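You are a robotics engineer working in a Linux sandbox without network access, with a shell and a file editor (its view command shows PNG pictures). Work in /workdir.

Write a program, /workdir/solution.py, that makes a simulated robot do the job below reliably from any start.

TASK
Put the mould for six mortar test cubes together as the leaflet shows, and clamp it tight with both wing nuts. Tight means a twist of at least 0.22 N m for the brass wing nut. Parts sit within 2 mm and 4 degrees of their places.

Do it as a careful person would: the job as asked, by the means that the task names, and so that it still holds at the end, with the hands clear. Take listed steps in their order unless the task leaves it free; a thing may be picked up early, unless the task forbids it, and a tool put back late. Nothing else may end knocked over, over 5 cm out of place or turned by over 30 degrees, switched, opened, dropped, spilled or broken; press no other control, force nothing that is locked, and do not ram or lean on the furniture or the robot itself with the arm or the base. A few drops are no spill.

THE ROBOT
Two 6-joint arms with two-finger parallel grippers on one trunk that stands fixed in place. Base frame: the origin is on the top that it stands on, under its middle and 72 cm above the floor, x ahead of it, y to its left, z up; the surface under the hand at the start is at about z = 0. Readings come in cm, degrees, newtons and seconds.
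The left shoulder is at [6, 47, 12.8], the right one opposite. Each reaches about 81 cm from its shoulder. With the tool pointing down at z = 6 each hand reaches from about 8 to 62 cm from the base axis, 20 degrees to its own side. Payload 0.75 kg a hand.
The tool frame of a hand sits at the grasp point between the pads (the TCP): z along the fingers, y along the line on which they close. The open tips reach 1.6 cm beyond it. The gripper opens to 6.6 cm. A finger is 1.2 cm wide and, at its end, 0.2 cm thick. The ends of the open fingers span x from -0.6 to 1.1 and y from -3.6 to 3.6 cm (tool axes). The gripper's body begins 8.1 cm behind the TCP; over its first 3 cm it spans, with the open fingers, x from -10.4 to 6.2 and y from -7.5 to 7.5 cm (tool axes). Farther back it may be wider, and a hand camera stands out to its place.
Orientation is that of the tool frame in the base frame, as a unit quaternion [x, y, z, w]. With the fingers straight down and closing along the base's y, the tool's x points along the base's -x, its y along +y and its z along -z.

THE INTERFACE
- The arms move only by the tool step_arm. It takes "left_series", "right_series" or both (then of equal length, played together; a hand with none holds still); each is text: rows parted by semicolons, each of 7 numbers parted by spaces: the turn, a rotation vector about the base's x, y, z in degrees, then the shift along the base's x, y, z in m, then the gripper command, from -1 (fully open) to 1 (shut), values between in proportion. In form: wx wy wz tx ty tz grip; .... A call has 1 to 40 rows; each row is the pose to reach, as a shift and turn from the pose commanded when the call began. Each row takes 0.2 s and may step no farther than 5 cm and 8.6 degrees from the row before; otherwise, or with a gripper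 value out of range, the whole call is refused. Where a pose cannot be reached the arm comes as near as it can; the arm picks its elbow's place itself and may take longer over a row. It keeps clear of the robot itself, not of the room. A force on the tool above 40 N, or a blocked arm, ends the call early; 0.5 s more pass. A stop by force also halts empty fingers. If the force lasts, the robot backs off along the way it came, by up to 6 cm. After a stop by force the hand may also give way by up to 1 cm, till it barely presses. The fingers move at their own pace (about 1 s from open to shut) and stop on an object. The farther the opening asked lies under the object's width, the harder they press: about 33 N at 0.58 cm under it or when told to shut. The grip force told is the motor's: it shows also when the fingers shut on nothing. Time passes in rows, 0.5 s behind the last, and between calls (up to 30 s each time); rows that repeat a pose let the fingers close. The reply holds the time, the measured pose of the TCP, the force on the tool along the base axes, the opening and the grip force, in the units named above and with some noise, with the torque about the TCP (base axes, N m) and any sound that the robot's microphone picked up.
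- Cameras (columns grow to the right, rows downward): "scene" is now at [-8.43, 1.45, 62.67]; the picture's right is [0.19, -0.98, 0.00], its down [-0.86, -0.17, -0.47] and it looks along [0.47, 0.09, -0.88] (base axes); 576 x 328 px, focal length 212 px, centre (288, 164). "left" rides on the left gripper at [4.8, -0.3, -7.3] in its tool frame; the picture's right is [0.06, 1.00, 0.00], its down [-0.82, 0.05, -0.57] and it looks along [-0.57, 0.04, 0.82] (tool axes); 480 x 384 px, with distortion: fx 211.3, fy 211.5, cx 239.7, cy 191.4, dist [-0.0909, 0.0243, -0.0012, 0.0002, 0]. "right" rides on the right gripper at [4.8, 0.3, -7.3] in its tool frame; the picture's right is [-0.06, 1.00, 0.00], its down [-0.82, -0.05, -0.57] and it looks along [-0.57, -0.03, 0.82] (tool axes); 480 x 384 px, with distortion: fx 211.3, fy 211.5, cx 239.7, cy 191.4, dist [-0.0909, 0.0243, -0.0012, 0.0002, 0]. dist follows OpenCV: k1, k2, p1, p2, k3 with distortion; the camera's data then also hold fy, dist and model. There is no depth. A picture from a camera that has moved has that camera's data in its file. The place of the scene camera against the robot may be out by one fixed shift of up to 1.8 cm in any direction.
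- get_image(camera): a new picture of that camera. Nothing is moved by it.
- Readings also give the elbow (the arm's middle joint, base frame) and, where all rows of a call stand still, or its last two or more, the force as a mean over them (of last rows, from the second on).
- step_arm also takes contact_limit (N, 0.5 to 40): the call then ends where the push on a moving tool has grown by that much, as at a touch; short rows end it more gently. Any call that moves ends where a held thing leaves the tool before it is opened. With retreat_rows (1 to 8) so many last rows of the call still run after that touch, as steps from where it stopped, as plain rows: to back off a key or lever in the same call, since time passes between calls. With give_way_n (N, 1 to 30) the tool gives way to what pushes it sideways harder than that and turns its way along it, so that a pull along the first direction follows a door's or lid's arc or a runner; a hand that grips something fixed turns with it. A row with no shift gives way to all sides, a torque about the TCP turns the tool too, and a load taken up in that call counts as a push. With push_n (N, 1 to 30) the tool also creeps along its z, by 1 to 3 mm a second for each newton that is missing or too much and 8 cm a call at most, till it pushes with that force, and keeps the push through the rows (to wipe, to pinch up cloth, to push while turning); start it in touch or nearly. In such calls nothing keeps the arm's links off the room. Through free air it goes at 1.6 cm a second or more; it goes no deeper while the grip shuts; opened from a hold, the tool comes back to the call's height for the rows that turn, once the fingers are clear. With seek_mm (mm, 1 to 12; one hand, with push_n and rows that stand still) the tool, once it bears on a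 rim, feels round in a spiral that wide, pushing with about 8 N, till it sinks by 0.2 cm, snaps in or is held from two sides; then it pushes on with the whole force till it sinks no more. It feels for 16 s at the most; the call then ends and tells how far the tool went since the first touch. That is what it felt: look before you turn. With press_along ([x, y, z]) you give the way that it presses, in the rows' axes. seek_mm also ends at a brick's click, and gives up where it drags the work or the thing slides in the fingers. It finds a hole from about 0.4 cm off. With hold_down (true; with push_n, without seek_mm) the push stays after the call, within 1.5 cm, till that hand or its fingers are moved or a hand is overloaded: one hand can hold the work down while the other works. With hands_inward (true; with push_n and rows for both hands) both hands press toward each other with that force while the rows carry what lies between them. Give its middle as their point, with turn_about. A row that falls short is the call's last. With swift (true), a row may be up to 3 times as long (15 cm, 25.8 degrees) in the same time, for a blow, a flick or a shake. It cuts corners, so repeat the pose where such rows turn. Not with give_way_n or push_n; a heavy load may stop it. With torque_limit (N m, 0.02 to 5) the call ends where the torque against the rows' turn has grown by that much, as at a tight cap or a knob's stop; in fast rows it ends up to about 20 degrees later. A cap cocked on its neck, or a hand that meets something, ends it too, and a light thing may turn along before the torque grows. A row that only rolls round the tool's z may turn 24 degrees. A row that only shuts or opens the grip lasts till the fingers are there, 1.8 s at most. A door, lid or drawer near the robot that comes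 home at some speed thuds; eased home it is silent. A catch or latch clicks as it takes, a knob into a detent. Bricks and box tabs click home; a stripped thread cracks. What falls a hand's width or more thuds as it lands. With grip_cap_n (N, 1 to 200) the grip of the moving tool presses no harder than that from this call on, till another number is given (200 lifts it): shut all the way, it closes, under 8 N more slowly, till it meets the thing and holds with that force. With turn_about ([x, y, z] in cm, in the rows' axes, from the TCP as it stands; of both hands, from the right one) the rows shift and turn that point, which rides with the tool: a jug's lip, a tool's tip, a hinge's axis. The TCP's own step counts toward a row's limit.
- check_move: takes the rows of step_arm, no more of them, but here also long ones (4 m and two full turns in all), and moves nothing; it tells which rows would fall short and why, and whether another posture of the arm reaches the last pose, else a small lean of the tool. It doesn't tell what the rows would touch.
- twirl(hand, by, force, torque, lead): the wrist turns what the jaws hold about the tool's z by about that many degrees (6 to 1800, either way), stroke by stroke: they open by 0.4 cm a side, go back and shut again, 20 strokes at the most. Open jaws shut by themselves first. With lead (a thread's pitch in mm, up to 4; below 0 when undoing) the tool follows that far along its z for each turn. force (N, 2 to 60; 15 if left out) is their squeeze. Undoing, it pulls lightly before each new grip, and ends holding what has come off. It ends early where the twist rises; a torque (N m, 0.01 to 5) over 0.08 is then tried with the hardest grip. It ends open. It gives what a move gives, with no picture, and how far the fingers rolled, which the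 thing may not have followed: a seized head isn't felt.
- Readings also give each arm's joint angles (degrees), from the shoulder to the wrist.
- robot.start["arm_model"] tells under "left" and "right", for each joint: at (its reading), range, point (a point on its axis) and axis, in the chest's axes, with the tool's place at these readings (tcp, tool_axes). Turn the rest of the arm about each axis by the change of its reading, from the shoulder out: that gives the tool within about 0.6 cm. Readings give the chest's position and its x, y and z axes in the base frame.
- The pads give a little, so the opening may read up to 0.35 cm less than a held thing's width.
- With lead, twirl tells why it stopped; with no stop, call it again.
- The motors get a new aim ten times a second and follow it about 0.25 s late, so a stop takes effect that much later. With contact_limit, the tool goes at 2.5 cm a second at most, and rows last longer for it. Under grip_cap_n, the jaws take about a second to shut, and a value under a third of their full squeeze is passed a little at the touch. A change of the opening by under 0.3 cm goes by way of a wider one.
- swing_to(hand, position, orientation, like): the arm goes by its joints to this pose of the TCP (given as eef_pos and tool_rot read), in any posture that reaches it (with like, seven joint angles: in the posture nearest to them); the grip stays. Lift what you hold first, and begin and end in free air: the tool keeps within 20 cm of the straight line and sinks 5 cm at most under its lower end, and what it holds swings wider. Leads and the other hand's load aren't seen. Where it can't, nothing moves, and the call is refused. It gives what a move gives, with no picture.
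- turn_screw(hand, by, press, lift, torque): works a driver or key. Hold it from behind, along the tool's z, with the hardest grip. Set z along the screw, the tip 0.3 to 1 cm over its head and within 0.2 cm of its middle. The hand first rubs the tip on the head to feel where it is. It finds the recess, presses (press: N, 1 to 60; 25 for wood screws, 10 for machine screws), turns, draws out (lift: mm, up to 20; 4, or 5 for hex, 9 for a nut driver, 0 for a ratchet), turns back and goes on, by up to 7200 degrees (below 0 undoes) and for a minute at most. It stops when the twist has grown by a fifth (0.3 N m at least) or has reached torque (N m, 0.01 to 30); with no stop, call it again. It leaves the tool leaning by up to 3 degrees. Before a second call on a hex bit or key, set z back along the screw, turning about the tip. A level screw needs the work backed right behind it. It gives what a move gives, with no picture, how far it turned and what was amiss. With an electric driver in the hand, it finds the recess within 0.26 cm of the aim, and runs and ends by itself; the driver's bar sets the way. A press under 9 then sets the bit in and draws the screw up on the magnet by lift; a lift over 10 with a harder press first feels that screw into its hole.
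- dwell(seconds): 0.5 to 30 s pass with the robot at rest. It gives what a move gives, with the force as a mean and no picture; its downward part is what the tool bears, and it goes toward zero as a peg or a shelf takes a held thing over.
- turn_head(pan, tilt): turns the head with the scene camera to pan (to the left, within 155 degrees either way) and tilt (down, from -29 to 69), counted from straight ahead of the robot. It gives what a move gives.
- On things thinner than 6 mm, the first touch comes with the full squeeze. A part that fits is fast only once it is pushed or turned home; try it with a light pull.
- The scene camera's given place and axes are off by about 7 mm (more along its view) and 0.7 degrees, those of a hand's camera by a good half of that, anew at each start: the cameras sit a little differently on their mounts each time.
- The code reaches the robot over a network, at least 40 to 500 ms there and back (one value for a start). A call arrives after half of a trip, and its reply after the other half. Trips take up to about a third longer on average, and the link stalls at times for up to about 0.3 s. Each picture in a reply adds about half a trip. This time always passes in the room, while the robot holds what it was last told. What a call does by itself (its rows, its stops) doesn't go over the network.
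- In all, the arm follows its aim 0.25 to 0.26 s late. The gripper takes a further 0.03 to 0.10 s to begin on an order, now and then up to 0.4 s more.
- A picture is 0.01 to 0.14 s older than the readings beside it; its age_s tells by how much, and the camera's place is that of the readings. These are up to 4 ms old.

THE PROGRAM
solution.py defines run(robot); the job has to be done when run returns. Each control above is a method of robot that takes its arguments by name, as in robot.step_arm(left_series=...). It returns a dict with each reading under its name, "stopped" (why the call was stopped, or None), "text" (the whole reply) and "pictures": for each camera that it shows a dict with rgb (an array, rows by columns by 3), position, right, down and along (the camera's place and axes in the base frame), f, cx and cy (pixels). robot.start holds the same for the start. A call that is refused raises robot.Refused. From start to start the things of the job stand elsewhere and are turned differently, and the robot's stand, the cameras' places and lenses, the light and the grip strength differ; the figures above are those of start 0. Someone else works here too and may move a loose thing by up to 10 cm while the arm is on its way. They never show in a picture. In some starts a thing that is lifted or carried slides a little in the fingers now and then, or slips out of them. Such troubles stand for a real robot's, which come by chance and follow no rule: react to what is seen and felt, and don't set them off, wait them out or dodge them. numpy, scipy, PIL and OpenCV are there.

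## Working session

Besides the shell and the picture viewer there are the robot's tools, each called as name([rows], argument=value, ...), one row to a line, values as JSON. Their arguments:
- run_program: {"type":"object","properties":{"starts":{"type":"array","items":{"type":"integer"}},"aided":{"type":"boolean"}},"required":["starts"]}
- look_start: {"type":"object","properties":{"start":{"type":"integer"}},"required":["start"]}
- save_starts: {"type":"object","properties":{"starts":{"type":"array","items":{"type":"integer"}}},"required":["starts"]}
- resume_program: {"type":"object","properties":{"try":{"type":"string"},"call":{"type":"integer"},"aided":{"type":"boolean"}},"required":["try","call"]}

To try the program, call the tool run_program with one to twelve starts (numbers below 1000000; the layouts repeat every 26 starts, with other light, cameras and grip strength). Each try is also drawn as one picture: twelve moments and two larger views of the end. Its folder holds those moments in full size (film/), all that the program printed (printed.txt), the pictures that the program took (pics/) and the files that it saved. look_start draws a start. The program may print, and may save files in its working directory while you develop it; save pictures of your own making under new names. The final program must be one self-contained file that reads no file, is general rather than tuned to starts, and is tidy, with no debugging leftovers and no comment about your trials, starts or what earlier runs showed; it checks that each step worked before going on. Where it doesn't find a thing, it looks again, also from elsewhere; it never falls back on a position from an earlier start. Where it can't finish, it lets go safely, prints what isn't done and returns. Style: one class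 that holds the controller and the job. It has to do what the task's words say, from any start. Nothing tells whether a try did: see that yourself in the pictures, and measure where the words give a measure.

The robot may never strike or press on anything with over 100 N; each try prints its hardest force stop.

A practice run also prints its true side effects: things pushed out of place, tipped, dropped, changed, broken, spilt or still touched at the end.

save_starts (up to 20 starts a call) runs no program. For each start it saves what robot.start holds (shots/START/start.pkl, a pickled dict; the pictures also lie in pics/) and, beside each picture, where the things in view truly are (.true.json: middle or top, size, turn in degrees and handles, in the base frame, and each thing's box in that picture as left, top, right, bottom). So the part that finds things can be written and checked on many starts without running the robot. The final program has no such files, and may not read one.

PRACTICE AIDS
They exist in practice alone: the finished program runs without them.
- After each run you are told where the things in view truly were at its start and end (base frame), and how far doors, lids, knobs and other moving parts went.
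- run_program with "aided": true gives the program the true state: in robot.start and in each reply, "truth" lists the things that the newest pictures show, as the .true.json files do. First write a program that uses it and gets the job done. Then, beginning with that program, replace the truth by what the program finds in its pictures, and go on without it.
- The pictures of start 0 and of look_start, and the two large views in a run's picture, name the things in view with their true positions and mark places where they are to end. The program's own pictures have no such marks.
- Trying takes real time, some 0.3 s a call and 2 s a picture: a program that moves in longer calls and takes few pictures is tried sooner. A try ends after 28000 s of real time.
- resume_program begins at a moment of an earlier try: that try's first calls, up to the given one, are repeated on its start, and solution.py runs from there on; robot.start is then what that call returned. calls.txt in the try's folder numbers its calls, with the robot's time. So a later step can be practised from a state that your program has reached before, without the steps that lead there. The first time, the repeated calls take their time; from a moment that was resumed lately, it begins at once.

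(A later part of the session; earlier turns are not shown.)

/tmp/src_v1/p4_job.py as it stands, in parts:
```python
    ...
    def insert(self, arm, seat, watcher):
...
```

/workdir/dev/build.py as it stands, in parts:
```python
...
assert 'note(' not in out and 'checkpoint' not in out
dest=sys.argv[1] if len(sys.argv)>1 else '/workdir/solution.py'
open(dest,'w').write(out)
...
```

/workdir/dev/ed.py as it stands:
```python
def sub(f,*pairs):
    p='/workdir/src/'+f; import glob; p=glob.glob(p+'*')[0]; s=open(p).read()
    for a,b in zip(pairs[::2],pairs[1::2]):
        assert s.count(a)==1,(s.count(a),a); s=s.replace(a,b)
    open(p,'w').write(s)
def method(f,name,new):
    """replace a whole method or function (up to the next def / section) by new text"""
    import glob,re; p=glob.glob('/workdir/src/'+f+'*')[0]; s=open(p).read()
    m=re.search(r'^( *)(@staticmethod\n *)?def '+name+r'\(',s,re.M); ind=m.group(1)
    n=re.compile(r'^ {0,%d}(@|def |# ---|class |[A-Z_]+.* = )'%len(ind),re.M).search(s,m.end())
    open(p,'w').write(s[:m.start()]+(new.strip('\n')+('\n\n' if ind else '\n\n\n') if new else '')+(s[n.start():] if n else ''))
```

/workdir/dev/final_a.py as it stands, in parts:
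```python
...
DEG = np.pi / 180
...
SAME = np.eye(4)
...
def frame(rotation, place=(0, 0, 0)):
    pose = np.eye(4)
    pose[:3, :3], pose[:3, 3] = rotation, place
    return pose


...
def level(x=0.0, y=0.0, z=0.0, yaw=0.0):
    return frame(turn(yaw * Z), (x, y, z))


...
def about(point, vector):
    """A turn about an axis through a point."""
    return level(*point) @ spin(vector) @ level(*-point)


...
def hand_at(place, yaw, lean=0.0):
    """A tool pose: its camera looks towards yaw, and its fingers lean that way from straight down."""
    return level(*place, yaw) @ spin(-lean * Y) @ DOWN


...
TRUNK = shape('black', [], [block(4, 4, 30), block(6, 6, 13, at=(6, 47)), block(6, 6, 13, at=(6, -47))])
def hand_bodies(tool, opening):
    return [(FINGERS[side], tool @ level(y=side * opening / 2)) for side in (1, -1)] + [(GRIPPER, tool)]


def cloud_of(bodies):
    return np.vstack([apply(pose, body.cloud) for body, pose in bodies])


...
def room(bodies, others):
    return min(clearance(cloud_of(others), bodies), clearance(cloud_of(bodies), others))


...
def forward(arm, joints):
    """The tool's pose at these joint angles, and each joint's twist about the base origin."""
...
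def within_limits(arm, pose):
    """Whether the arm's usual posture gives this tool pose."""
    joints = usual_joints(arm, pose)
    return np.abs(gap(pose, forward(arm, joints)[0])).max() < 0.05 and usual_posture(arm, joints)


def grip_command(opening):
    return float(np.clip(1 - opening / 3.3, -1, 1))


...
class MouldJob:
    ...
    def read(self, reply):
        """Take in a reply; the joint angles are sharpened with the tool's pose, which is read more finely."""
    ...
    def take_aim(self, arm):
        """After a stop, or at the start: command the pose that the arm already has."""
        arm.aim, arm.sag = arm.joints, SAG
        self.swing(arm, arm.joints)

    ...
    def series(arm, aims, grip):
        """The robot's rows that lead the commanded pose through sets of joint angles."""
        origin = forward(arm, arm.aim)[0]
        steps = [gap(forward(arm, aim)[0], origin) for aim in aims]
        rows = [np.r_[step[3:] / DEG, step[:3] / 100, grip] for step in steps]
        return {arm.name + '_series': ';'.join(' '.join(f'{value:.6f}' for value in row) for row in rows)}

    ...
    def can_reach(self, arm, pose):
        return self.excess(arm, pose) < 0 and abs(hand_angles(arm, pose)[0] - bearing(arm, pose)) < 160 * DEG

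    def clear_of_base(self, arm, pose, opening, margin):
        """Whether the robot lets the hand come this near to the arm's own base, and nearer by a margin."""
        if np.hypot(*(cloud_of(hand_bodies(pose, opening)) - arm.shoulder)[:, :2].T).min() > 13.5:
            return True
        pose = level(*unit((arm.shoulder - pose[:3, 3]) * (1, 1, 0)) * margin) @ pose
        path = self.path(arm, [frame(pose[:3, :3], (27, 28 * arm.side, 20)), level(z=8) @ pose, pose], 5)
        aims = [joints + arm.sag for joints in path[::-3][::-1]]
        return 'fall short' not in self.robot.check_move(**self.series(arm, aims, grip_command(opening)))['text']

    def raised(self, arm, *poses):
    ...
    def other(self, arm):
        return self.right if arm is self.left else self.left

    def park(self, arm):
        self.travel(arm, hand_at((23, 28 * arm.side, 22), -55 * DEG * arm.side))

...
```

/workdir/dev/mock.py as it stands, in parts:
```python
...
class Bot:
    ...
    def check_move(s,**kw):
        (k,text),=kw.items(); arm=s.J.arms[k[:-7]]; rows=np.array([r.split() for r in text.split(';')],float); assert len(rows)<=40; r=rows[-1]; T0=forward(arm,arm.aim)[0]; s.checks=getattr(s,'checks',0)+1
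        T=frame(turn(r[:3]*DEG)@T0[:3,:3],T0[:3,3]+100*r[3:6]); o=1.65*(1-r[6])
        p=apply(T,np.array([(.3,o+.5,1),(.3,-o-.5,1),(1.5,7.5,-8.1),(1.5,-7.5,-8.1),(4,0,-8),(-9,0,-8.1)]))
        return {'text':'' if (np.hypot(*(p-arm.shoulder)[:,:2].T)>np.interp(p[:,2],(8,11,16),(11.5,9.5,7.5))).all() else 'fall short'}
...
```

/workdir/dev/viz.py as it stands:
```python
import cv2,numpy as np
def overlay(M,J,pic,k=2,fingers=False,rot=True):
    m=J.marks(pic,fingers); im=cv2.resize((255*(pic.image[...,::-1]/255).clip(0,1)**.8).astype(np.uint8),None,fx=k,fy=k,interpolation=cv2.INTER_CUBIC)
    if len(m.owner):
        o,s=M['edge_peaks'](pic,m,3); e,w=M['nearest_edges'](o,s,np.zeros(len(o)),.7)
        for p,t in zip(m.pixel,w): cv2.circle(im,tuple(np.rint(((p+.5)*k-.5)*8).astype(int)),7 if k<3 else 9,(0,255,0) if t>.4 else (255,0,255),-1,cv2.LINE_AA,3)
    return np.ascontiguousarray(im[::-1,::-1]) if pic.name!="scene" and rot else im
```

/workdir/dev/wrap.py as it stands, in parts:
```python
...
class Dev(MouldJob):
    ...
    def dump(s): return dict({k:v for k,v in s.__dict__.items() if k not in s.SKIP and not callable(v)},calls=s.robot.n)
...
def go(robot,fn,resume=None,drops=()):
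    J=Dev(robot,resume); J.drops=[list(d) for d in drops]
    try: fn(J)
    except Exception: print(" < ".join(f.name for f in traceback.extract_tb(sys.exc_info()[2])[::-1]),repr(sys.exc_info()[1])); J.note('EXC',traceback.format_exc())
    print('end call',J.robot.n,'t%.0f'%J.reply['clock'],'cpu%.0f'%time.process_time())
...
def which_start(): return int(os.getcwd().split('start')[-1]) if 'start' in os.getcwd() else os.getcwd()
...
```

run_program(starts=[1000,1001,1002,1003,1004,1005,1006,1007,1008,1009], aided=false)

```text
start 1000: the program ran to its end; ended at 1364 s after 819 calls; force stops 0; side effects: none; picture: runs/031_start1000/film.png
truly, at the start (base frame, cm): mould base middle [25.2, -0.4, 4.1], turned -86.0 degrees; outer mould wall middle [12.9, 22.5, 2.5], turned -87.0 degrees; outer mould wall middle [26.8, 29.7, 2.5], turned -93.0 degrees; middle mould wall middle [35.7, 25.0, 2.5], turned -82.0 degrees; mould partition middle [19.2, -18.7, 2.9], turned -90.0 degrees; mould partition middle [19.2, -22.9, 2.9], turned -90.0 degrees; mould partition middle [19.2, -27.1, 2.9], turned -90.0 degrees; mould partition middle [19.2, -31.3, 2.9], turned -90.0 degrees; mould partition middle [27.8, -18.7, 2.9], turned -90.0 degrees; mould partition middle [27.8, -22.9, 2.9], turned -90.0 degrees; mould partition middle [27.8, -27.1, 2.9], turned -90.0 degrees; mould partition middle [27.8, -31.3, 2.9], turned -90.0 degrees; mould yoke middle [33.6, -37.3, 0.9], turned -85.0 degrees; mould yoke middle [31.7, -47.1, 0.9], turned -67.0 degrees; brass wing nut middle [9.1, 8.6, 1.2], turned -94.0 degrees; brass wing nut middle [20.9, 21.3, 1.2], turned -59.0 degrees
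truly, at the end (base frame, cm): mould base middle [25.2, -0.4, 4.1], turned -86.0 degrees; outer mould wall middle [31.4, 0.0, 3.5], turned 94.0 degrees; outer mould wall middle [19.0, -0.8, 3.5], turned -86.0 degrees; middle mould wall middle [25.2, -0.4, 3.5], turned -86.0 degrees; mould partition middle [27.8, 8.1, 3.5], turned -87.0 degrees; mould partition middle [28.2, 2.6, 3.5], turned -87.0 degrees; mould partition middle [28.6, -3.0, 3.5], turned -87.0 degrees; mould partition middle [28.9, -8.6, 3.5], turned -87.0 degrees; mould partition middle [21.6, 7.7, 3.5], turned -87.0 degrees; mould partition middle [22.0, 2.2, 3.5], turned -86.0 degrees; mould partition middle [22.3, -3.4, 3.5], turned -86.0 degrees; mould partition middle [22.7, -9.0, 3.5], turned -86.0 degrees; mould yoke middle [24.5, 10.4, 6.1], turned 94.0 degrees; mould yoke middle [26.0, -11.1, 6.1], turned -86.0 degrees; brass wing nut middle [25.9, -11.2, 8.1], turned 144.0 degrees; brass wing nut middle [24.5, 10.4, 8.1], turned 63.0 degrees
The mould is put together and both wing nuts are tight.

start 1001: the program ran to its end; ended at 1418 s after 848 calls; force stops 0; side effects: none; picture: runs/031_start1001/film.png
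truly, at the start (base frame, cm): mould base middle [22.6, 0.2, 4.1], turned -104.0 degrees; outer mould wall middle [22.3, 29.5, 2.5], turned -92.0 degrees; outer mould wall middle [39.1, 21.2, 2.5], turned -103.0 degrees; middle mould wall middle [29.7, 30.3, 2.5], turned -105.0 degrees; mould partition middle [19.2, -18.7, 2.9], turned -90.0 degrees; mould partition middle [19.2, -22.9, 2.9], turned -90.0 degrees; mould partition middle [19.2, -27.1, 2.9], turned -90.0 degrees; mould partition middle [19.2, -31.3, 2.9], turned -90.0 degrees; mould partition middle [27.8, -18.7, 2.9], turned -90.0 degrees; mould partition middle [27.8, -22.9, 2.9], turned -90.0 degrees; mould partition middle [27.8, -27.1, 2.9], turned -90.0 degrees; mould partition middle [27.8, -31.3, 2.9], turned -90.0 degrees; mould yoke middle [30.8, -37.6, 0.9], turned -97.0 degrees; mould yoke middle [26.4, -43.4, 0.9], turned -96.0 degrees; brass wing nut middle [11.2, 19.1, 1.2], turned -93.0 degrees; brass wing nut middle [5.9, 20.6, 1.2], turned -113.0 degrees
truly, at the end (base frame, cm): mould base middle [22.5, 0.2, 4.1], turned -104.0 degrees; outer mould wall middle [28.5, -1.3, 3.5], turned 76.0 degrees; outer mould wall middle [16.5, 1.8, 3.5], turned -104.0 degrees; middle mould wall middle [22.5, 0.2, 3.5], turned -104.0 degrees; mould partition middle [27.5, 7.6, 3.5], turned -104.0 degrees; mould partition middle [26.2, 2.2, 3.5], turned -104.0 degrees; mould partition middle [24.8, -3.2, 3.5], turned -104.0 degrees; mould partition middle [23.5, -8.7, 3.5], turned -104.0 degrees; mould partition middle [21.6, 9.1, 3.5], turned -104.0 degrees; mould partition middle [20.2, 3.7, 3.5], turned -104.0 degrees; mould partition middle [18.9, -1.7, 3.5], turned -104.0 degrees;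 mould partition middle [17.5, -7.2, 3.5], turned -104.0 degrees; mould yoke middle [25.2, 10.6, 6.1], turned 76.0 degrees; mould yoke middle [19.9, -10.2, 6.1], turned -104.0 degrees; brass wing nut middle [25.2, 10.7, 8.1], turned 71.0 degrees; brass wing nut middle [19.9, -10.3, 8.1], turned 79.0 degrees
The mould is put together and both wing nuts are tight.

start 1002: the program ran to its end; ended at 1330 s after 830 calls; force stops 0; side effects: none; picture: runs/031_start1002/film.png
truly, at the start (base frame, cm): mould base middle [29.5, 1.0, 4.1], turned -91.0 degrees; outer mould wall middle [26.5, 30.5, 2.5], turned -93.0 degrees; outer mould wall middle [34.0, 30.1, 2.5], turned -89.0 degrees; middle mould wall middle [44.7, 29.6, 2.5], turned -69.0 degrees; mould partition middle [24.2, -18.7, 2.9], turned -90.0 degrees; mould partition middle [24.2, -22.9, 2.9], turned -90.0 degrees; mould partition middle [24.2, -27.1, 2.9], turned -90.0 degrees; mould partition middle [24.2, -31.3, 2.9], turned -90.0 degrees; mould partition middle [32.8, -18.7, 2.9], turned -90.0 degrees; mould partition middle [32.8, -22.9, 2.9], turned -90.0 degrees; mould partition middle [32.8, -27.1, 2.9], turned -90.0 degrees; mould partition middle [32.8, -31.3, 2.9], turned -90.0 degrees; mould yoke middle [36.1, -35.9, 0.9], turned -87.0 degrees; mould yoke middle [25.4, -47.1, 0.9], turned -63.0 degrees; brass wing nut middle [18.0, 19.5, 1.2], turned -86.0 degrees; brass wing nut middle [15.7, 27.3, 1.2], turned -104.0 degrees
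truly, at the end (base frame, cm): mould base middle [29.5, 1.0, 4.1], turned -92.0 degrees; outer mould wall middle [23.3, 1.2, 3.5], turned -91.0 degrees; outer mould wall middle [35.7, 0.9, 3.5], turned 88.0 degrees; middle mould wall middle [29.5, 1.0, 3.5], turned -91.0 degrees; mould partition middle [32.8, 9.4, 3.5], turned -91.0 degrees; mould partition middle [32.7, 3.7, 3.5], turned -92.0 degrees; mould partition middle [32.6, -1.9, 3.5], turned -92.0 degrees; mould partition middle [32.4, -7.4, 3.5], turned -92.0 degrees; mould partition middle [26.7, 9.5, 3.5], turned -92.0 degrees; mould partition middle [26.6, 3.9, 3.5], turned -92.0 degrees; mould partition middle [26.4, -1.7, 3.5], turned -92.0 degrees; mould partition middle [26.2, -7.3, 3.5], turned -91.0 degrees; mould yoke middle [29.3, -9.7, 6.1], turned -91.0 degrees; mould yoke middle [29.8, 11.8, 6.1], turned 88.0 degrees; brass wing nut middle [29.8, 11.8, 8.1], turned 139.0 degrees; brass wing nut middle [29.2, -9.8, 8.1], turned -44.0 degrees
The mould is put together and both wing nuts are tight.

start 1003: the program ran to its end; ended at 1304 s after 800 calls; force stops 0; side effects: none; picture: runs/031_start1003/film.png
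truly, at the start (base frame, cm): mould base middle [26.0, 13.5, 4.1], turned -94.0 degrees; outer mould wall middle [25.3, 47.3, 2.5], turned -90.0 degrees; outer mould wall middle [40.6, 40.9, 2.5], turned -79.0 degrees; middle mould wall middle [32.0, 46.3, 2.5], turned -94.0 degrees; mould partition middle [19.2, -3.7, 2.9], turned -90.0 degrees; mould partition middle [19.2, -7.9, 2.9], turned -90.0 degrees; mould partition middle [19.2, -12.1, 2.9], turned -90.0 degrees; mould partition middle [19.2, -16.3, 2.9], turned -90.0 degrees; mould partition middle [27.8, -3.7, 2.9], turned -90.0 degrees; mould partition middle [27.8, -7.9, 2.9], turned -90.0 degrees; mould partition middle [27.8, -12.1, 2.9], turned -90.0 degrees; mould partition middle [27.8, -16.3, 2.9], turned -90.0 degrees; mould yoke middle [38.3, -23.6, 0.9], turned -93.0 degrees; mould yoke middle [17.5, -30.6, 0.9], turned -52.0 degrees; brass wing nut middle [13.2, 24.2, 1.2], turned -69.0 degrees; brass wing nut middle [3.7, 31.1, 1.2], turned -65.0 degrees
truly, at the end (base frame, cm): mould base middle [26.0, 13.5, 4.1], turned -94.0 degrees; outer mould wall middle [32.2, 13.1, 3.5], turned 86.0 degrees; outer mould wall middle [19.8, 14.0, 3.5], turned -94.0 degrees; middle mould wall middle [26.0, 13.5, 3.5], turned -94.0 degrees; mould partition middle [29.6, 21.7, 3.5], turned -94.0 degrees; mould partition middle [29.3, 16.1, 3.5], turned -94.0 degrees; mould partition middle [28.9, 10.6, 3.5], turned -94.0 degrees; mould partition middle [28.5, 5.0, 3.5], turned -94.0 degrees; mould partition middle [23.5, 22.1, 3.5], turned -94.0 degrees; mould partition middle [23.1, 16.6, 3.5], turned -94.0 degrees; mould partition middle [22.7, 11.0, 3.5], turned -94.0 degrees; mould partition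 middle [22.3, 5.4, 3.5], turned -94.0 degrees; mould yoke middle [26.7, 24.3, 6.1], turned 86.0 degrees; mould yoke middle [25.3, 2.8, 6.1], turned -94.0 degrees; brass wing nut middle [26.7, 24.3, 8.1], turned 112.0 degrees; brass wing nut middle [25.3, 2.8, 8.1], turned -117.0 degrees
The mould is put together and both wing nuts are tight.

start 1004: the program ran to its end; ended at 2036 s after 3241 calls; force stops 0; side effects: none; picture: runs/031_start1004/film.png
truly, at the start (base frame, cm): mould base middle [22.5, 6.0, 4.1], turned -87.0 degrees; outer mould wall middle [23.5, 38.5, 2.5], turned -98.0 degrees; outer mould wall middle [39.9, 24.9, 2.5], turned -92.0 degrees; middle mould wall middle [33.9, 34.0, 2.5], turned -104.0 degrees; mould partition middle [19.2, -13.7, 2.9], turned -90.0 degrees; mould partition middle [19.2, -17.9, 2.9], turned -90.0 degrees; mould partition middle [19.2, -22.1, 2.9], turned -90.0 degrees; mould partition middle [19.2, -26.3, 2.9], turned -90.0 degrees; mould partition middle [27.8, -13.7, 2.9], turned -90.0 degrees; mould partition middle [27.8, -17.9, 2.9], turned -90.0 degrees; mould partition middle [27.8, -22.1, 2.9], turned -90.0 degrees; mould partition middle [27.8, -26.3, 2.9], turned -90.0 degrees; mould yoke middle [21.9, -32.1, 0.9], turned -98.0 degrees; mould yoke middle [36.0, -39.1, 0.9], turned -90.0 degrees; brass wing nut middle [9.5, 25.4, 1.2], turned -113.0 degrees; brass wing nut middle [16.2, 25.9, 1.2], turned -121.0 degrees
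truly, at the end (base frame, cm): mould base middle [22.5, 6.0, 4.1], turned -87.0 degrees; outer mould wall middle [28.7, 6.2, 3.5], turned 93.0 degrees; outer mould wall middle [16.3, 5.6, 3.5], turned -88.0 degrees; middle mould wall middle [22.5, 5.9, 3.5], turned -87.0 degrees; mould partition middle [25.2, 14.5, 3.5], turned -87.0 degrees; mould partition middle [25.5, 8.9, 3.5], turned -88.0 degrees; mould partition middle [25.8, 3.3, 3.5], turned -88.0 degrees; mould partition middle [26.0, -2.3, 3.5], turned -88.0 degrees; mould partition middle [19.0, 14.2, 3.5], turned -87.0 degrees; mould partition middle [19.3, 8.6, 3.5], turned -87.0 degrees; mould partition middle [19.5, 3.0, 3.5], turned -87.0 degrees; mould partition middle [19.7, -2.6, 3.5], turned 93.0 degrees; mould yoke middle [12.5, -32.8, 0.9], turned -98.0 degrees; mould yoke middle [36.0, -39.1, 0.9], turned -90.0 degrees; brass wing nut middle [9.5, 25.4, 1.2], turned -113.0 degrees; brass wing nut middle [16.2, 25.9, 1.2], turned -121.0 degrees
Stopped, as no yoke gets into its place, after many attempts. Not done: the yokes, the wing nuts.

start 1005: the program ran to its end; ended at 1610 s after 815 calls; force stops 0; side effects: none; picture: runs/031_start1005/film.png
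truly, at the start (base frame, cm): mould base middle [25.3, 10.2, 4.1], turned -99.0 degrees; outer mould wall middle [28.9, 38.4, 2.5], turned -87.0 degrees; outer mould wall middle [45.6, 29.6, 2.5], turned -76.0 degrees; middle mould wall middle [37.8, 42.9, 2.5], turned -88.0 degrees; mould partition middle [24.2, -8.7, 2.9], turned -90.0 degrees; mould partition middle [24.2, -12.9, 2.9], turned -90.0 degrees; mould partition middle [24.2, -17.1, 2.9], turned -90.0 degrees; mould partition middle [24.2, -21.3, 2.9], turned -90.0 degrees; mould partition middle [32.8, -8.7, 2.9], turned -90.0 degrees; mould partition middle [32.8, -12.9, 2.9], turned -90.0 degrees; mould partition middle [32.8, -17.1, 2.9], turned -90.0 degrees; mould partition middle [32.8, -21.3, 2.9], turned -90.0 degrees; mould yoke middle [27.8, -27.7, 0.9], turned -92.0 degrees; mould yoke middle [33.4, -37.9, 0.9], turned -74.0 degrees; brass wing nut middle [14.5, 31.1, 1.2], turned -70.0 degrees; brass wing nut middle [8.6, 24.2, 1.2], turned -100.0 degrees
truly, at the end (base frame, cm): mould base middle [25.3, 10.2, 4.1], turned -99.0 degrees; outer mould wall middle [19.1, 11.1, 3.5], turned -99.0 degrees; outer mould wall middle [31.4, 9.2, 3.5], turned 81.0 degrees; middle mould wall middle [25.3, 10.2, 3.5], turned -99.0 degrees; mould partition middle [29.7, 18.0, 3.5], turned -99.0 degrees; mould partition middle [28.7, 12.5, 3.5], turned -99.0 degrees; mould partition middle [27.9, 6.9, 3.5], turned -99.0 degrees; mould partition middle [26.9, 1.4, 3.5], turned -99.0 degrees; mould partition middle [23.6, 19.0, 3.5], turned -99.0 degrees; mould partition middle [22.6, 13.4, 3.5], turned -99.0 degrees; mould partition middle [21.8, 7.9, 3.5], turned -99.0 degrees; mould partition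 middle [20.8, 2.4, 3.5], turned -99.0 degrees; mould yoke middle [23.5, -0.5, 6.1], turned -100.0 degrees; mould yoke middle [27.0, 20.9, 6.1], turned 80.0 degrees; brass wing nut middle [27.1, 20.8, 8.1], turned -67.0 degrees; brass wing nut middle [23.5, -0.5, 8.1], turned -125.0 degrees
The mould is put together and both wing nuts are tight.

start 1006: the program ran to its end; ended at 1463 s after 828 calls; force stops 0; side effects: none; picture: runs/031_start1006/film.png
truly, at the start (base frame, cm): mould base middle [24.3, 0.2, 4.1], turned -95.0 degrees; outer mould wall middle [25.2, 28.1, 2.5], turned -90.0 degrees; outer mould wall middle [30.5, 31.7, 2.5], turned -77.0 degrees; middle mould wall middle [44.0, 31.3, 2.5], turned -57.0 degrees; mould partition middle [24.2, -18.7, 2.9], turned -90.0 degrees; mould partition middle [24.2, -22.9, 2.9], turned -90.0 degrees; mould partition middle [24.2, -27.1, 2.9], turned -90.0 degrees; mould partition middle [24.2, -31.3, 2.9], turned -90.0 degrees; mould partition middle [32.8, -18.7, 2.9], turned -90.0 degrees; mould partition middle [32.8, -22.9, 2.9], turned -90.0 degrees; mould partition middle [32.8, -27.1, 2.9], turned -90.0 degrees; mould partition middle [32.8, -31.3, 2.9], turned -90.0 degrees; mould yoke middle [33.3, -37.9, 0.9], turned -95.0 degrees; mould yoke middle [33.2, -46.2, 0.9], turned -93.0 degrees; brass wing nut middle [17.3, 19.8, 1.2], turned -105.0 degrees; brass wing nut middle [13.9, 29.6, 1.2], turned -118.0 degrees
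truly, at the end (base frame, cm): mould base middle [24.3, 0.2, 4.1], turned -95.0 degrees; outer mould wall middle [30.5, -0.4, 3.5], turned 85.0 degrees; outer mould wall middle [18.2, 0.8, 3.5], turned -95.0 degrees; middle mould wall middle [24.3, 0.2, 3.5], turned -95.0 degrees; mould partition middle [28.2, 8.2, 3.5], turned -96.0 degrees; mould partition middle [27.7, 2.7, 3.5], turned -96.0 degrees; mould partition middle [27.2, -2.9, 3.5], turned -96.0 degrees; mould partition middle [26.6, -8.5, 3.5], turned -95.0 degrees; mould partition middle [22.0, 8.8, 3.5], turned -96.0 degrees; mould partition middle [21.5, 3.3, 3.5], turned -96.0 degrees; mould partition middle [21.0, -2.3, 3.5], turned -95.0 degrees; mould partition middle [20.4, -7.9, 3.5], turned -95.0 degrees; mould yoke middle [25.3, 10.9, 6.1], turned 84.0 degrees; mould yoke middle [23.4, -10.5, 6.1], turned -95.0 degrees; brass wing nut middle [25.3, 11.0, 8.1], turned -113.0 degrees; brass wing nut middle [23.3, -10.5, 8.1], turned -44.0 degrees
The mould is put together and both wing nuts are tight.

start 1007: the program ran to its end; ended at 1733 s after 990 calls; force stops 0; side effects: none; picture: runs/031_start1007/film.png
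truly, at the start (base frame, cm): mould base middle [21.1, 3.6, 4.1], turned -82.0 degrees; outer mould wall middle [23.0, 36.8, 2.5], turned -93.0 degrees; outer mould wall middle [40.5, 26.7, 2.5], turned -99.0 degrees; middle mould wall middle [28.6, 36.7, 2.5], turned -98.0 degrees; mould partition middle [19.2, -13.7, 2.9], turned -90.0 degrees; mould partition middle [19.2, -17.9, 2.9], turned -90.0 degrees; mould partition middle [19.2, -22.1, 2.9], turned -90.0 degrees; mould partition middle [19.2, -26.3, 2.9], turned -90.0 degrees; mould partition middle [27.8, -13.7, 2.9], turned -90.0 degrees; mould partition middle [27.8, -17.9, 2.9], turned -90.0 degrees; mould partition middle [27.8, -22.1, 2.9], turned -90.0 degrees; mould partition middle [27.8, -26.3, 2.9], turned -90.0 degrees; mould yoke middle [30.6, -32.1, 0.9], turned -82.0 degrees; mould yoke middle [35.5, -41.7, 0.9], turned -56.0 degrees; brass wing nut middle [11.3, 26.6, 1.2], turned -88.0 degrees; brass wing nut middle [7.0, 19.9, 1.2], turned -69.0 degrees
truly, at the end (base frame, cm): mould base middle [21.1, 3.6, 4.1], turned -82.0 degrees; outer mould wall middle [15.0, 2.8, 3.5], turned -82.0 degrees; outer mould wall middle [27.3, 4.4, 3.5], turned 98.0 degrees; middle mould wall middle [21.1, 3.7, 3.5], turned -83.0 degrees; mould partition middle [23.2, 12.4, 3.5], turned -82.0 degrees; mould partition middle [23.9, 6.9, 3.5], turned -82.0 degrees; mould partition middle [24.7, 1.3, 3.5], turned -82.0 degrees; mould partition middle [25.5, -4.2, 3.7], turned -84.0 degrees; mould partition middle [17.0, 11.6, 3.5], turned -82.0 degrees; mould partition middle [17.7, 6.0, 3.5], turned -83.0 degrees; mould partition middle [18.4, 0.5, 3.5], turned -82.0 degrees; mould partition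 middle [19.1, -5.1, 3.5], turned -82.0 degrees; mould yoke middle [22.6, -7.1, 6.1], turned -83.0 degrees; mould yoke middle [19.7, 14.4, 6.1], turned 98.0 degrees; brass wing nut middle [19.7, 14.3, 8.1], turned 129.0 degrees; brass wing nut middle [22.6, -7.1, 8.1], turned 128.0 degrees
The mould is put together and both wing nuts are tight.

start 1008: the program ran to its end; ended at 1696 s after 820 calls; force stops 0; side effects: none; picture: runs/031_start1008/film.png
truly, at the start (base frame, cm): mould base middle [26.2, -0.3, 4.1], turned -81.0 degrees; outer mould wall middle [22.6, 29.8, 2.5], turned -84.0 degrees; outer mould wall middle [36.8, 28.2, 2.5], turned -87.0 degrees; middle mould wall middle [28.6, 31.2, 2.5], turned -89.0 degrees; mould partition middle [19.2, -18.7, 2.9], turned -90.0 degrees; mould partition middle [19.2, -22.9, 2.9], turned -90.0 degrees; mould partition middle [19.2, -27.1, 2.9], turned -90.0 degrees; mould partition middle [19.2, -31.3, 2.9], turned -90.0 degrees; mould partition middle [27.8, -18.7, 2.9], turned -90.0 degrees; mould partition middle [27.8, -22.9, 2.9], turned -90.0 degrees; mould partition middle [27.8, -27.1, 2.9], turned -90.0 degrees; mould partition middle [27.8, -31.3, 2.9], turned -90.0 degrees; mould yoke middle [25.5, -37.3, 0.9], turned -78.0 degrees; mould yoke middle [37.3, -46.2, 0.9], turned -104.0 degrees; brass wing nut middle [7.2, 15.5, 1.2], turned -85.0 degrees; brass wing nut middle [16.6, 20.3, 1.2], turned -94.0 degrees
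truly, at the end (base frame, cm): mould base middle [26.2, -0.3, 4.1], turned -81.0 degrees; outer mould wall middle [20.1, -1.3, 3.5], turned -81.0 degrees; outer mould wall middle [32.3, 0.6, 3.5], turned 99.0 degrees; middle mould wall middle [26.2, -0.3, 3.5], turned -81.0 degrees; mould partition middle [28.0, 8.5, 3.5], turned -81.0 degrees; mould partition middle [28.8, 2.9, 3.5], turned -81.0 degrees; mould partition middle [29.6, -2.6, 3.5], turned -81.0 degrees; mould partition middle [30.5, -8.2, 3.5], turned -81.0 degrees; mould partition middle [21.8, 7.5, 3.5], turned -81.0 degrees; mould partition middle [22.7, 1.9, 3.5], turned -81.0 degrees; mould partition middle [23.6, -3.6, 3.5], turned -81.0 degrees; mould partition middle [24.5, -9.1, 3.5], turned -81.0 degrees; mould yoke middle [27.9, -10.9, 6.1], turned -81.0 degrees; mould yoke middle [24.5, 10.4, 6.1], turned 99.0 degrees; brass wing nut middle [24.5, 10.4, 8.1], turned 83.0 degrees; brass wing nut middle [27.9, -10.9, 8.1], turned 135.0 degrees
The mould is put together and both wing nuts are tight.

start 1009: the program ran to its end; ended at 1415 s after 814 calls; force stops 0; side effects: none; picture: runs/031_start1009/film.png
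truly, at the start (base frame, cm): mould base middle [30.1, -1.1, 4.1], turned -91.0 degrees; outer mould wall middle [29.6, 29.9, 2.5], turned -88.0 degrees; outer mould wall middle [41.7, 28.6, 2.5], turned -86.0 degrees; middle mould wall middle [36.9, 26.7, 2.5], turned -87.0 degrees; mould partition middle [24.2, -18.7, 2.9], turned -90.0 degrees; mould partition middle [24.2, -22.9, 2.9], turned -90.0 degrees; mould partition middle [24.2, -27.1, 2.9], turned -90.0 degrees; mould partition middle [24.2, -31.3, 2.9], turned -90.0 degrees; mould partition middle [32.8, -18.7, 2.9], turned -90.0 degrees; mould partition middle [32.8, -22.9, 2.9], turned -90.0 degrees; mould partition middle [32.8, -27.1, 2.9], turned -90.0 degrees; mould partition middle [32.8, -31.3, 2.9], turned -90.0 degrees; mould yoke middle [29.6, -38.3, 0.9], turned -89.0 degrees; mould yoke middle [36.0, -45.0, 0.9], turned -109.0 degrees; brass wing nut middle [14.1, 8.3, 1.2], turned -108.0 degrees; brass wing nut middle [14.0, 22.2, 1.2], turned -60.0 degrees
truly, at the end (base frame, cm): mould base middle [30.1, -1.1, 4.1], turned -91.0 degrees; outer mould wall middle [23.9, -1.0, 3.5], turned -91.0 degrees; outer mould wall middle [36.3, -1.2, 3.5], turned 89.0 degrees; middle mould wall middle [30.1, -1.1, 3.5], turned -91.0 degrees; mould partition middle [33.4, 7.2, 3.5], turned -92.0 degrees; mould partition middle [33.3, 1.7, 3.5], turned -92.0 degrees; mould partition middle [33.2, -3.9, 3.5], turned -92.0 degrees; mould partition middle [33.0, -9.5, 3.5], turned -92.0 degrees; mould partition middle [27.2, 7.3, 3.5], turned -91.0 degrees; mould partition middle [27.0, 1.8, 3.5], turned -91.0 degrees; mould partition middle [27.0, -3.8, 3.5], turned -91.0 degrees; mould partition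 middle [26.9, -9.5, 3.5], turned -91.0 degrees; mould yoke middle [30.3, 9.7, 6.1], turned 89.0 degrees; mould yoke middle [29.9, -11.8, 6.1], turned -92.0 degrees; brass wing nut middle [29.8, -11.9, 8.1], turned -61.0 degrees; brass wing nut middle [30.3, 9.7, 8.1], turned -94.0 degrees
The mould is put together and both wing nuts are tight.
```

```bash
cd /workdir; ls runs/031_start1007; ls runs/031_start1007/pics | wc -l; ls runs/031_start1007/pics | head -4; sed -n '1,3p' runs/031_start1004/calls.txt | cut -c1-200; awk '{print $3,$4}' runs/031_start1004/calls.txt | cut -c1-14 | sort | uniq -c | sort -rn | head -5; grep -n -i "left the\|stopped" runs/031_start100*/calls.txt | cut -c1-200 | grep -v torque | head -20
```

```text
calls.txt
film
film.png
pics
printed.txt
solution.py
676
000_left.json
000_left.png
000_right.json
000_right.png
1 0.8 s swing_to
2 1.8 s swing_to
3 4.5 s step_arm
   2485 s check_move
    415 s step_arm
    299 s get_image
     37 s turn_head
      5 s swing_to
```

View /workdir/runs/031_start1004/film.png

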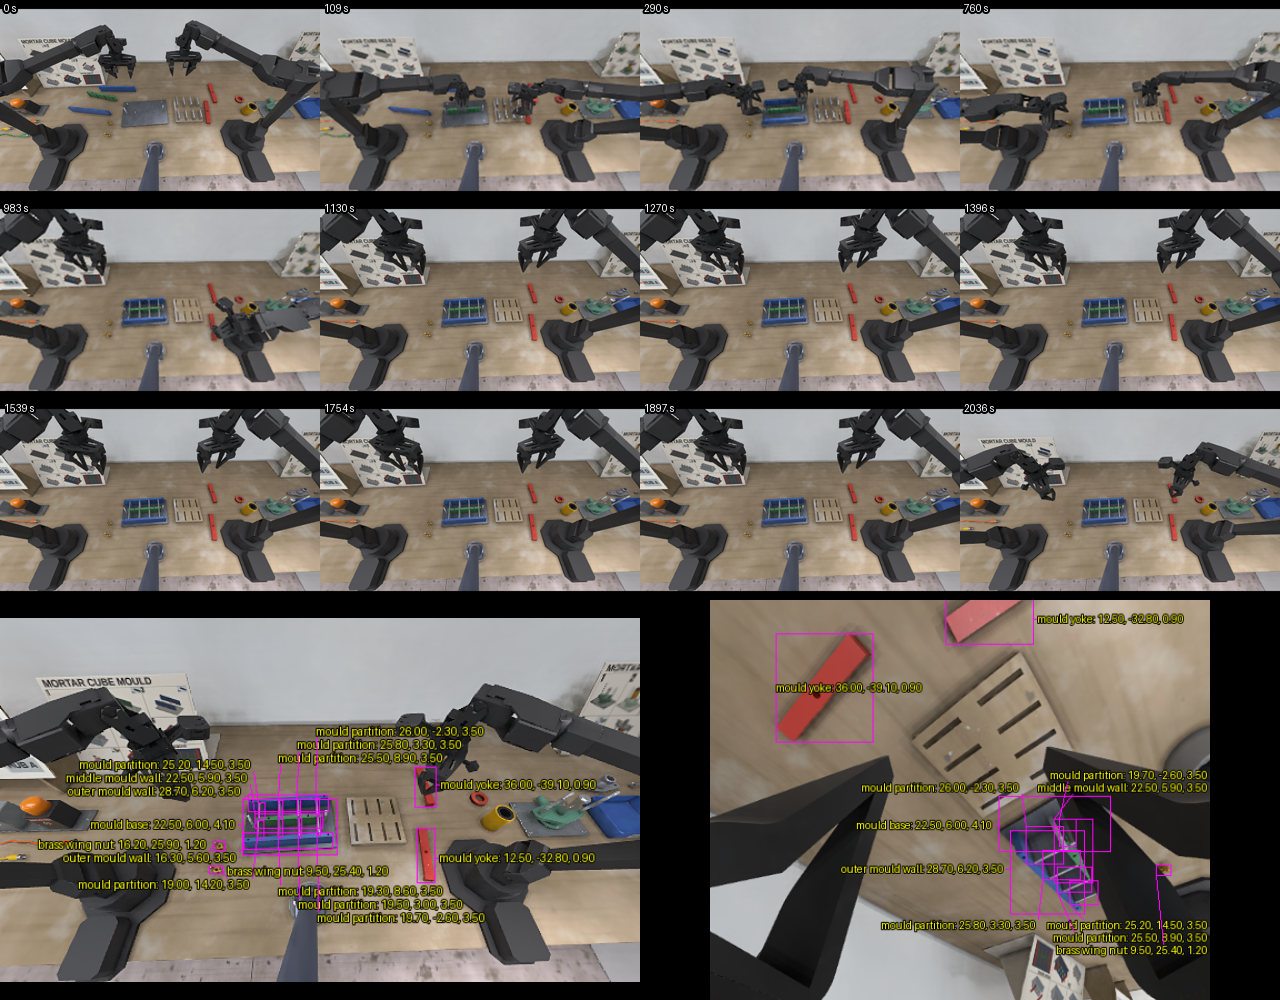

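```bash
cd /workdir; cat dev/mock.py; cat > solution.py <<'E'
import sys; sys.path.insert(0,'/workdir/dev')
from wrap import *
def job(J):
    for a in J.arms.values(): J.take_aim(a)
    n=which_start(); arm=J.right if n%2 else J.left; r=np.random.default_rng(n); out=[]
    J.park(J.other(arm)); J.park(arm)
    while len(out)<450:
        d,a=r.uniform(10,21),r.uniform(-10,110)*DEG
        p=arm.shoulder*(1,1,0)+d*np.array([np.cos(a),-arm.side*np.sin(a),0])+Z*r.uniform(1.7,5)
        t=r.uniform(0,45)*DEG*(r.random()<.8); b=r.uniform(0,6.3)
        pose=about(p,t*np.array([np.cos(b),np.sin(b),0]))@hand_at(p,r.uniform(-3.2,3.2))
        if np.hypot(*(cloud_of(hand_bodies(pose,4))-arm.shoulder)[:,:2].T).min()>13.5 or not J.can_reach(arm,pose) or not within_limits(arm,pose): continue
        if room(hand_bodies(pose,4),[(TRUNK,SAME)])<0 or cloud_of(hand_bodies(pose,4)[2:])[:,2].min()<.8: continue
        path=J.path(arm,[frame(pose[:3,:3],(27,28*arm.side,20)),level(z=8)@pose,pose],5)
        aims=[q+arm.sag for q in path[::-3][::-1]]
        out.append((arm.side,pose,[forward(arm,q)[0] for q in aims],aims,J.robot.check_move(**J.series(arm,aims,grip_command(4)))['text']))
    pickle.dump(out,open('checks.pkl','wb'))
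def run(robot): go(robot,job)
E
```

```text
"""offline: ideal kinematics, no pictures; catches plain bugs and reach problems"""
import sys,json; sys.path.insert(0,'/workdir/dev')
from wrap import *
K={'mould base':'plate','outer mould wall':'outer wall','middle mould wall':'middle wall','mould yoke':'yoke','brass wing nut':'nut'}
class Bot:
    Refused=ValueError
    def __init__(s,n): s.start=pickle.load(open(f'/workdir/shots/{n}/start.pkl','rb')); s.r=dict(s.start); s.n=0; s.pics=0; s.t=0; s.tr=json.load(open(f'/workdir/shots/{n}/pics/000_scene.true.json'))['things']; s.warn=set()
    def swing_to(s,**kw): return dict(s.r)
    turn_head=swing_to
    def check_move(s,**kw):
        (k,text),=kw.items(); arm=s.J.arms[k[:-7]]; rows=np.array([r.split() for r in text.split(';')],float); assert len(rows)<=40; r=rows[-1]; T0=forward(arm,arm.aim)[0]; s.checks=getattr(s,'checks',0)+1
        T=frame(turn(r[:3]*DEG)@T0[:3,:3],T0[:3,3]+100*r[3:6]); o=1.65*(1-r[6])
        p=apply(T,np.array([(.3,o+.5,1),(.3,-o-.5,1),(1.5,7.5,-8.1),(1.5,-7.5,-8.1),(4,0,-8),(-9,0,-8.1)]))
        return {'text':'' if (np.hypot(*(p-arm.shoulder)[:,:2].T)>np.interp(p[:,2],(8,11,16),(11.5,9.5,7.5))).all() else 'fall short'}
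    def step_arm(s,**kw):
        J=s.J; s.n+=1
        for name,arm in J.arms.items():
            if name+'_series' not in kw: continue
            if not hasattr(arm,'q'): arm.q=arm.joints.copy()
            rows=np.array([r.split() for r in kw[name+'_series'].split(';')],float); assert len(rows)<=40; T0=last=forward(arm,arm.q)[0]; s.t+=.2*len(rows)+.9
            for r in rows:
                T=frame(turn(r[:3]*DEG)@T0[:3,:3],T0[:3,3]+100*r[3:6]); g=gap(T,last); last=T
                assert np.linalg.norm(g[:3])<5 and (np.linalg.norm(g[3:])<8.6*DEG or np.linalg.norm(np.cross(g[3:],T[:3,2]))<.01),g
                arm.q=backward(arm,T,arm.q); w=sys._getframe(2); st=[]
                while w: st.append(w.f_code.co_name); w=w.f_back
                st='/'.join(x for x in st[::-1] if x not in('play','move','<module>','job','run'))
                if J.excess(arm,T)>.8: s.warn.add(f'reach {name} {st}')
                if (arm.q<arm.limits[:,0]+.04).any() or (arm.q>arm.limits[:,1]-.04).any(): s.warn.add(f'limit {name} {np.flatnonzero((arm.q<arm.limits[:,0]+.04)|(arm.q>arm.limits[:,1]-.04))} {st}')
                if abs(arm.q[4])<.2: s.warn.add(f'singular {name} {st}')
            T=forward(arm,arm.q)[0]; op=3.3*(1-rows[-1,6])
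            if rows[-1,6]==1 and getattr(J,'want',None): op=J.want-.15
            s.r.update({name+'_eef_pos':T[:3,3],name+'_tool_rot':Rotation.from_matrix(T[:3,:3]).as_quat(),name+'_joint angles':np.insert(arm.q/DEG,2,0),name+'_opening':op})
        return dict(s.r)
class M(MouldJob):
    def note(s,*a):
        if a[0]=='plan': s.plans.append(a[2][0]+'%.0f'%a[3]+('*' if a[5] else '')+('/'+a[6][0] if a[6]!=a[2] else '')+('%+.0f'%a[7] if abs(a[7]-a[3])>1 else '')+('*' if a[9] and a[6]!=a[2] else '')+('' if a[10] else '>%.0f,%.0f'%tuple(a[11][:2])))
    def checkpoint(s,l): pass
    def snap(s,arm=None): s.robot.pics+=1; s.robot.t+=1; return Record(arm=arm) if arm else s.pic0
    def new_arm(s,*a):
        SAG[:]=0; return super().new_arm(*a)
    def fit(s,*a,**k): s.seen=Record(support=np.ones(40),shown=np.full(40,100))
    def faces_away(s,w,p): return False
    def grasp(s,hold,back): s.want=hold.grip.width; return super().grasp(hold,back)
    def lose(s,t): raise RuntimeError('lost '+t.kind+sys._getframe(1).f_code.co_name)
    def search(s,p,kind,*a,**k):
        tr=s.robot.tr
        if kind=='rack': return [(1,level(*np.mean([a['centre'][:2] for a in tr if 'partition' in a['name']],0)))]
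        return [(1,level(*a['centre'][:2],0,wrap(2*(a['yaw']+(0 if kind=='nut' else 90))*DEG)/2)) for a in tr if K.get(a['name'])==kind]
def make(n):
    DEAD_BAND[:]=1e-5
    b=Bot(n); J=M(b); b.J=J; J.plans=[]; b.get_image=lambda camera:b.start; J.pic0=MouldJob.snap(J); J.pic0.image[:]=np.median(J.pic0.image[200:215,200:380].reshape(-1,3),0); J.pic0.table=chroma(J.pic0.image[0,0])
    return b,J
if __name__=='__main__':
    for n in eval(sys.argv[1]):
        b,J=make(n); t0=time.process_time()
        try: exec(sys.argv[2])
        except RuntimeError as e: b.warn.add('ERR '+str(e))
        print(n,'c%d'%b.n,'k%d'%getattr(b,'checks',0),'t%.0f'%b.t,'cpu%.0f'%(time.process_time()-t0),' '.join(J.plans),*sorted(b.warn),sep=' | ')
```

run_program(starts=[0,1], aided=true)

```text
start 0: the program ran to its end; ended at 37 s after 247 calls; force stops 0; side effects: none; picture: runs/032_start0/film.png
truly, at the start (base frame, cm): mould base middle [27.7, 5.7, 4.1], turned -86.0 degrees; outer mould wall middle [23.7, 33.4, 2.5], turned -95.0 degrees; outer mould wall middle [28.0, 35.4, 2.5], turned -93.0 degrees; middle mould wall middle [36.3, 34.4, 2.5], turned -87.0 degrees; mould partition middle [19.2, -13.7, 2.9], turned -90.0 degrees; mould partition middle [19.2, -17.9, 2.9], turned -90.0 degrees; mould partition middle [19.2, -22.1, 2.9], turned -90.0 degrees; mould partition middle [19.2, -26.3, 2.9], turned -90.0 degrees; mould partition middle [27.8, -13.7, 2.9], turned -90.0 degrees; mould partition middle [27.8, -17.9, 2.9], turned -90.0 degrees; mould partition middle [27.8, -22.1, 2.9], turned -90.0 degrees; mould partition middle [27.8, -26.3, 2.9], turned -90.0 degrees; mould yoke middle [16.0, -32.6, 0.9], turned -95.0 degrees; mould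 yoke middle [33.3, -36.9, 0.9], turned -66.0 degrees; brass wing nut middle [12.1, 17.9, 1.2], turned -114.0 degrees; brass wing nut middle [12.4, 34.5, 1.2], turned -118.0 degrees
truly, at the end (base frame, cm): mould base middle [27.7, 5.7, 4.1], turned -86.0 degrees; outer mould wall middle [23.7, 33.4, 2.5], turned -95.0 degrees; outer mould wall middle [28.0, 35.4, 2.5], turned -93.0 degrees; middle mould wall middle [36.3, 34.4, 2.5], turned -87.0 degrees; mould partition middle [19.2, -13.7, 2.9], turned -90.0 degrees; mould partition middle [19.2, -17.9, 2.9], turned -90.0 degrees; mould partition middle [19.2, -22.1, 2.9], turned -90.0 degrees; mould partition middle [19.2, -26.3, 2.9], turned -90.0 degrees; mould partition middle [27.8, -13.7, 2.9], turned -90.0 degrees; mould partition middle [27.8, -17.9, 2.9], turned -90.0 degrees; mould partition middle [27.8, -22.1, 2.9], turned -90.0 degrees; mould partition middle [27.8, -26.3, 2.9], turned -90.0 degrees; mould yoke middle [16.0, -32.6, 0.9], turned -95.0 degrees; mould yoke middle [33.3, -36.9, 0.9], turned -66.0 degrees; brass wing nut middle [12.1, 17.9, 1.2], turned -114.0 degrees; brass wing nut middle [12.4, 34.5, 1.2], turned -118.0 degrees
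_answer < call < f < job < go Refused('the rows must be a list of 1 to 40 entries')
end call 247 t8 cpu7

start 1: the program ran to its end; ended at 151 s after 353 calls; force stops 0; side effects: none; picture: runs/032_start1/film.png
truly, at the start (base frame, cm): mould base middle [20.7, -1.4, 4.1], turned -90.0 degrees; outer mould wall middle [24.0, 27.5, 2.5], turned -90.0 degrees; outer mould wall middle [39.0, 18.4, 2.5], turned -97.0 degrees; middle mould wall middle [27.9, 32.7, 2.5], turned -89.0 degrees; mould partition middle [19.2, -18.7, 2.9], turned -90.0 degrees; mould partition middle [19.2, -22.9, 2.9], turned -90.0 degrees; mould partition middle [19.2, -27.1, 2.9], turned -90.0 degrees; mould partition middle [19.2, -31.3, 2.9], turned -90.0 degrees; mould partition middle [27.8, -18.7, 2.9], turned -90.0 degrees; mould partition middle [27.8, -22.9, 2.9], turned -90.0 degrees; mould partition middle [27.8, -27.1, 2.9], turned -90.0 degrees; mould partition middle [27.8, -31.3, 2.9], turned -90.0 degrees; mould yoke middle [21.1, -36.4, 0.9], turned -94.0 degrees; mould yoke middle [25.2, -47.5, 0.9], turned -101.0 degrees; brass wing nut middle [10.4, 20.7, 1.2], turned -127.0 degrees; brass wing nut middle [4.6, 19.2, 1.2], turned -126.0 degrees
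truly, at the end (base frame, cm): mould base middle [20.7, -1.4, 4.1], turned -90.0 degrees; outer mould wall middle [24.0, 27.5, 2.5], turned -90.0 degrees; outer mould wall middle [39.0, 18.4, 2.5], turned -97.0 degrees; middle mould wall middle [27.9, 32.7, 2.5], turned -89.0 degrees; mould partition middle [19.2, -18.7, 2.9], turned -90.0 degrees; mould partition middle [19.2, -22.9, 2.9], turned -90.0 degrees; mould partition middle [19.2, -27.1, 2.9], turned -90.0 degrees; mould partition middle [19.2, -31.3, 2.9], turned -90.0 degrees; mould partition middle [27.8, -18.7, 2.9], turned -90.0 degrees; mould partition middle [27.8, -22.9, 2.9], turned -90.0 degrees; mould partition middle [27.8, -27.1, 2.9], turned -90.0 degrees; mould partition middle [27.8, -31.3, 2.9], turned -90.0 degrees; mould yoke middle [21.1, -36.4, 0.9], turned -94.0 degrees; mould yoke middle [25.2, -47.5, 0.9], turned -101.0 degrees; brass wing nut middle [10.4, 20.7, 1.2], turned -127.0 degrees; brass wing nut middle [4.6, 19.2, 1.2], turned -126.0 degrees
_answer < call < f < job < go Refused('the rows must be a list of 1 to 40 entries')
end call 353 t11 cpu12
```

```bash
cd /workdir; cat > /tmp/e.py <<'E'
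from ed import *
sub('p3','''        aims = [joints + arm.sag for joints in path[::-3][::-1]]
        return 'fall short' not in self.robot.check_move(**self.series(arm, aims, grip_command(opening)))['text']
''','''        aims = [joints + arm.sag for joints in path[::-max(3, len(path) // 40 + 1)][::-1]]
        with suppress(self.robot.Refused):
            return 'fall short' not in self.robot.check_move(**self.series(arm, aims, grip_command(opening)))['text']
        return False
''')
E
PYTHONPATH=dev python3 /tmp/e.py; python3 - <<'E'
s=open('/workdir/solution.py').read()
s=s.replace("path[::-3]","path[::-max(3,len(path)//40+1)]").replace("        out.append(","        with suppress(J.robot.Refused): out.append(").replace('450','700')
open('/workdir/solution.py','w').write(s)
E
```

```text
(no output)
```

run_program(starts=[1], aided=true)

```text
start 1: the program ran to its end; ended at 292 s after 704 calls; force stops 0; side effects: none; picture: runs/033_start1/film.png
truly, at the start (base frame, cm): mould base middle [20.7, -1.4, 4.1], turned -90.0 degrees; outer mould wall middle [24.0, 27.5, 2.5], turned -90.0 degrees; outer mould wall middle [39.0, 18.4, 2.5], turned -97.0 degrees; middle mould wall middle [27.9, 32.7, 2.5], turned -89.0 degrees; mould partition middle [19.2, -18.7, 2.9], turned -90.0 degrees; mould partition middle [19.2, -22.9, 2.9], turned -90.0 degrees; mould partition middle [19.2, -27.1, 2.9], turned -90.0 degrees; mould partition middle [19.2, -31.3, 2.9], turned -90.0 degrees; mould partition middle [27.8, -18.7, 2.9], turned -90.0 degrees; mould partition middle [27.8, -22.9, 2.9], turned -90.0 degrees; mould partition middle [27.8, -27.1, 2.9], turned -90.0 degrees; mould partition middle [27.8, -31.3, 2.9], turned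 -90.0 degrees; mould yoke middle [21.1, -36.4, 0.9], turned -94.0 degrees; mould yoke middle [25.2, -47.5, 0.9], turned -101.0 degrees; brass wing nut middle [10.4, 20.7, 1.2], turned -127.0 degrees; brass wing nut middle [4.6, 19.2, 1.2], turned -126.0 degrees
truly, at the end (base frame, cm): mould base middle [20.7, -1.4, 4.1], turned -90.0 degrees; outer mould wall middle [24.0, 27.5, 2.5], turned -90.0 degrees; outer mould wall middle [39.0, 18.4, 2.5], turned -97.0 degrees; middle mould wall middle [27.9, 32.7, 2.5], turned -89.0 degrees; mould partition middle [19.2, -18.7, 2.9], turned -90.0 degrees; mould partition middle [19.2, -22.9, 2.9], turned -90.0 degrees; mould partition middle [19.2, -27.1, 2.9], turned -90.0 degrees; mould partition middle [19.2, -31.3, 2.9], turned -90.0 degrees; mould partition middle [27.8, -18.7, 2.9], turned -90.0 degrees; mould partition middle [27.8, -22.9, 2.9], turned -90.0 degrees; mould partition middle [27.8, -27.1, 2.9], turned -90.0 degrees; mould partition middle [27.8, -31.3, 2.9], turned -90.0 degrees; mould yoke middle [21.1, -36.4, 0.9], turned -94.0 degrees; mould yoke middle [25.2, -47.5, 0.9], turned -101.0 degrees; brass wing nut middle [10.4, 20.7, 1.2], turned -127.0 degrees; brass wing nut middle [4.6, 19.2, 1.2], turned -126.0 degrees
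end call 704 t11 cpu25
```

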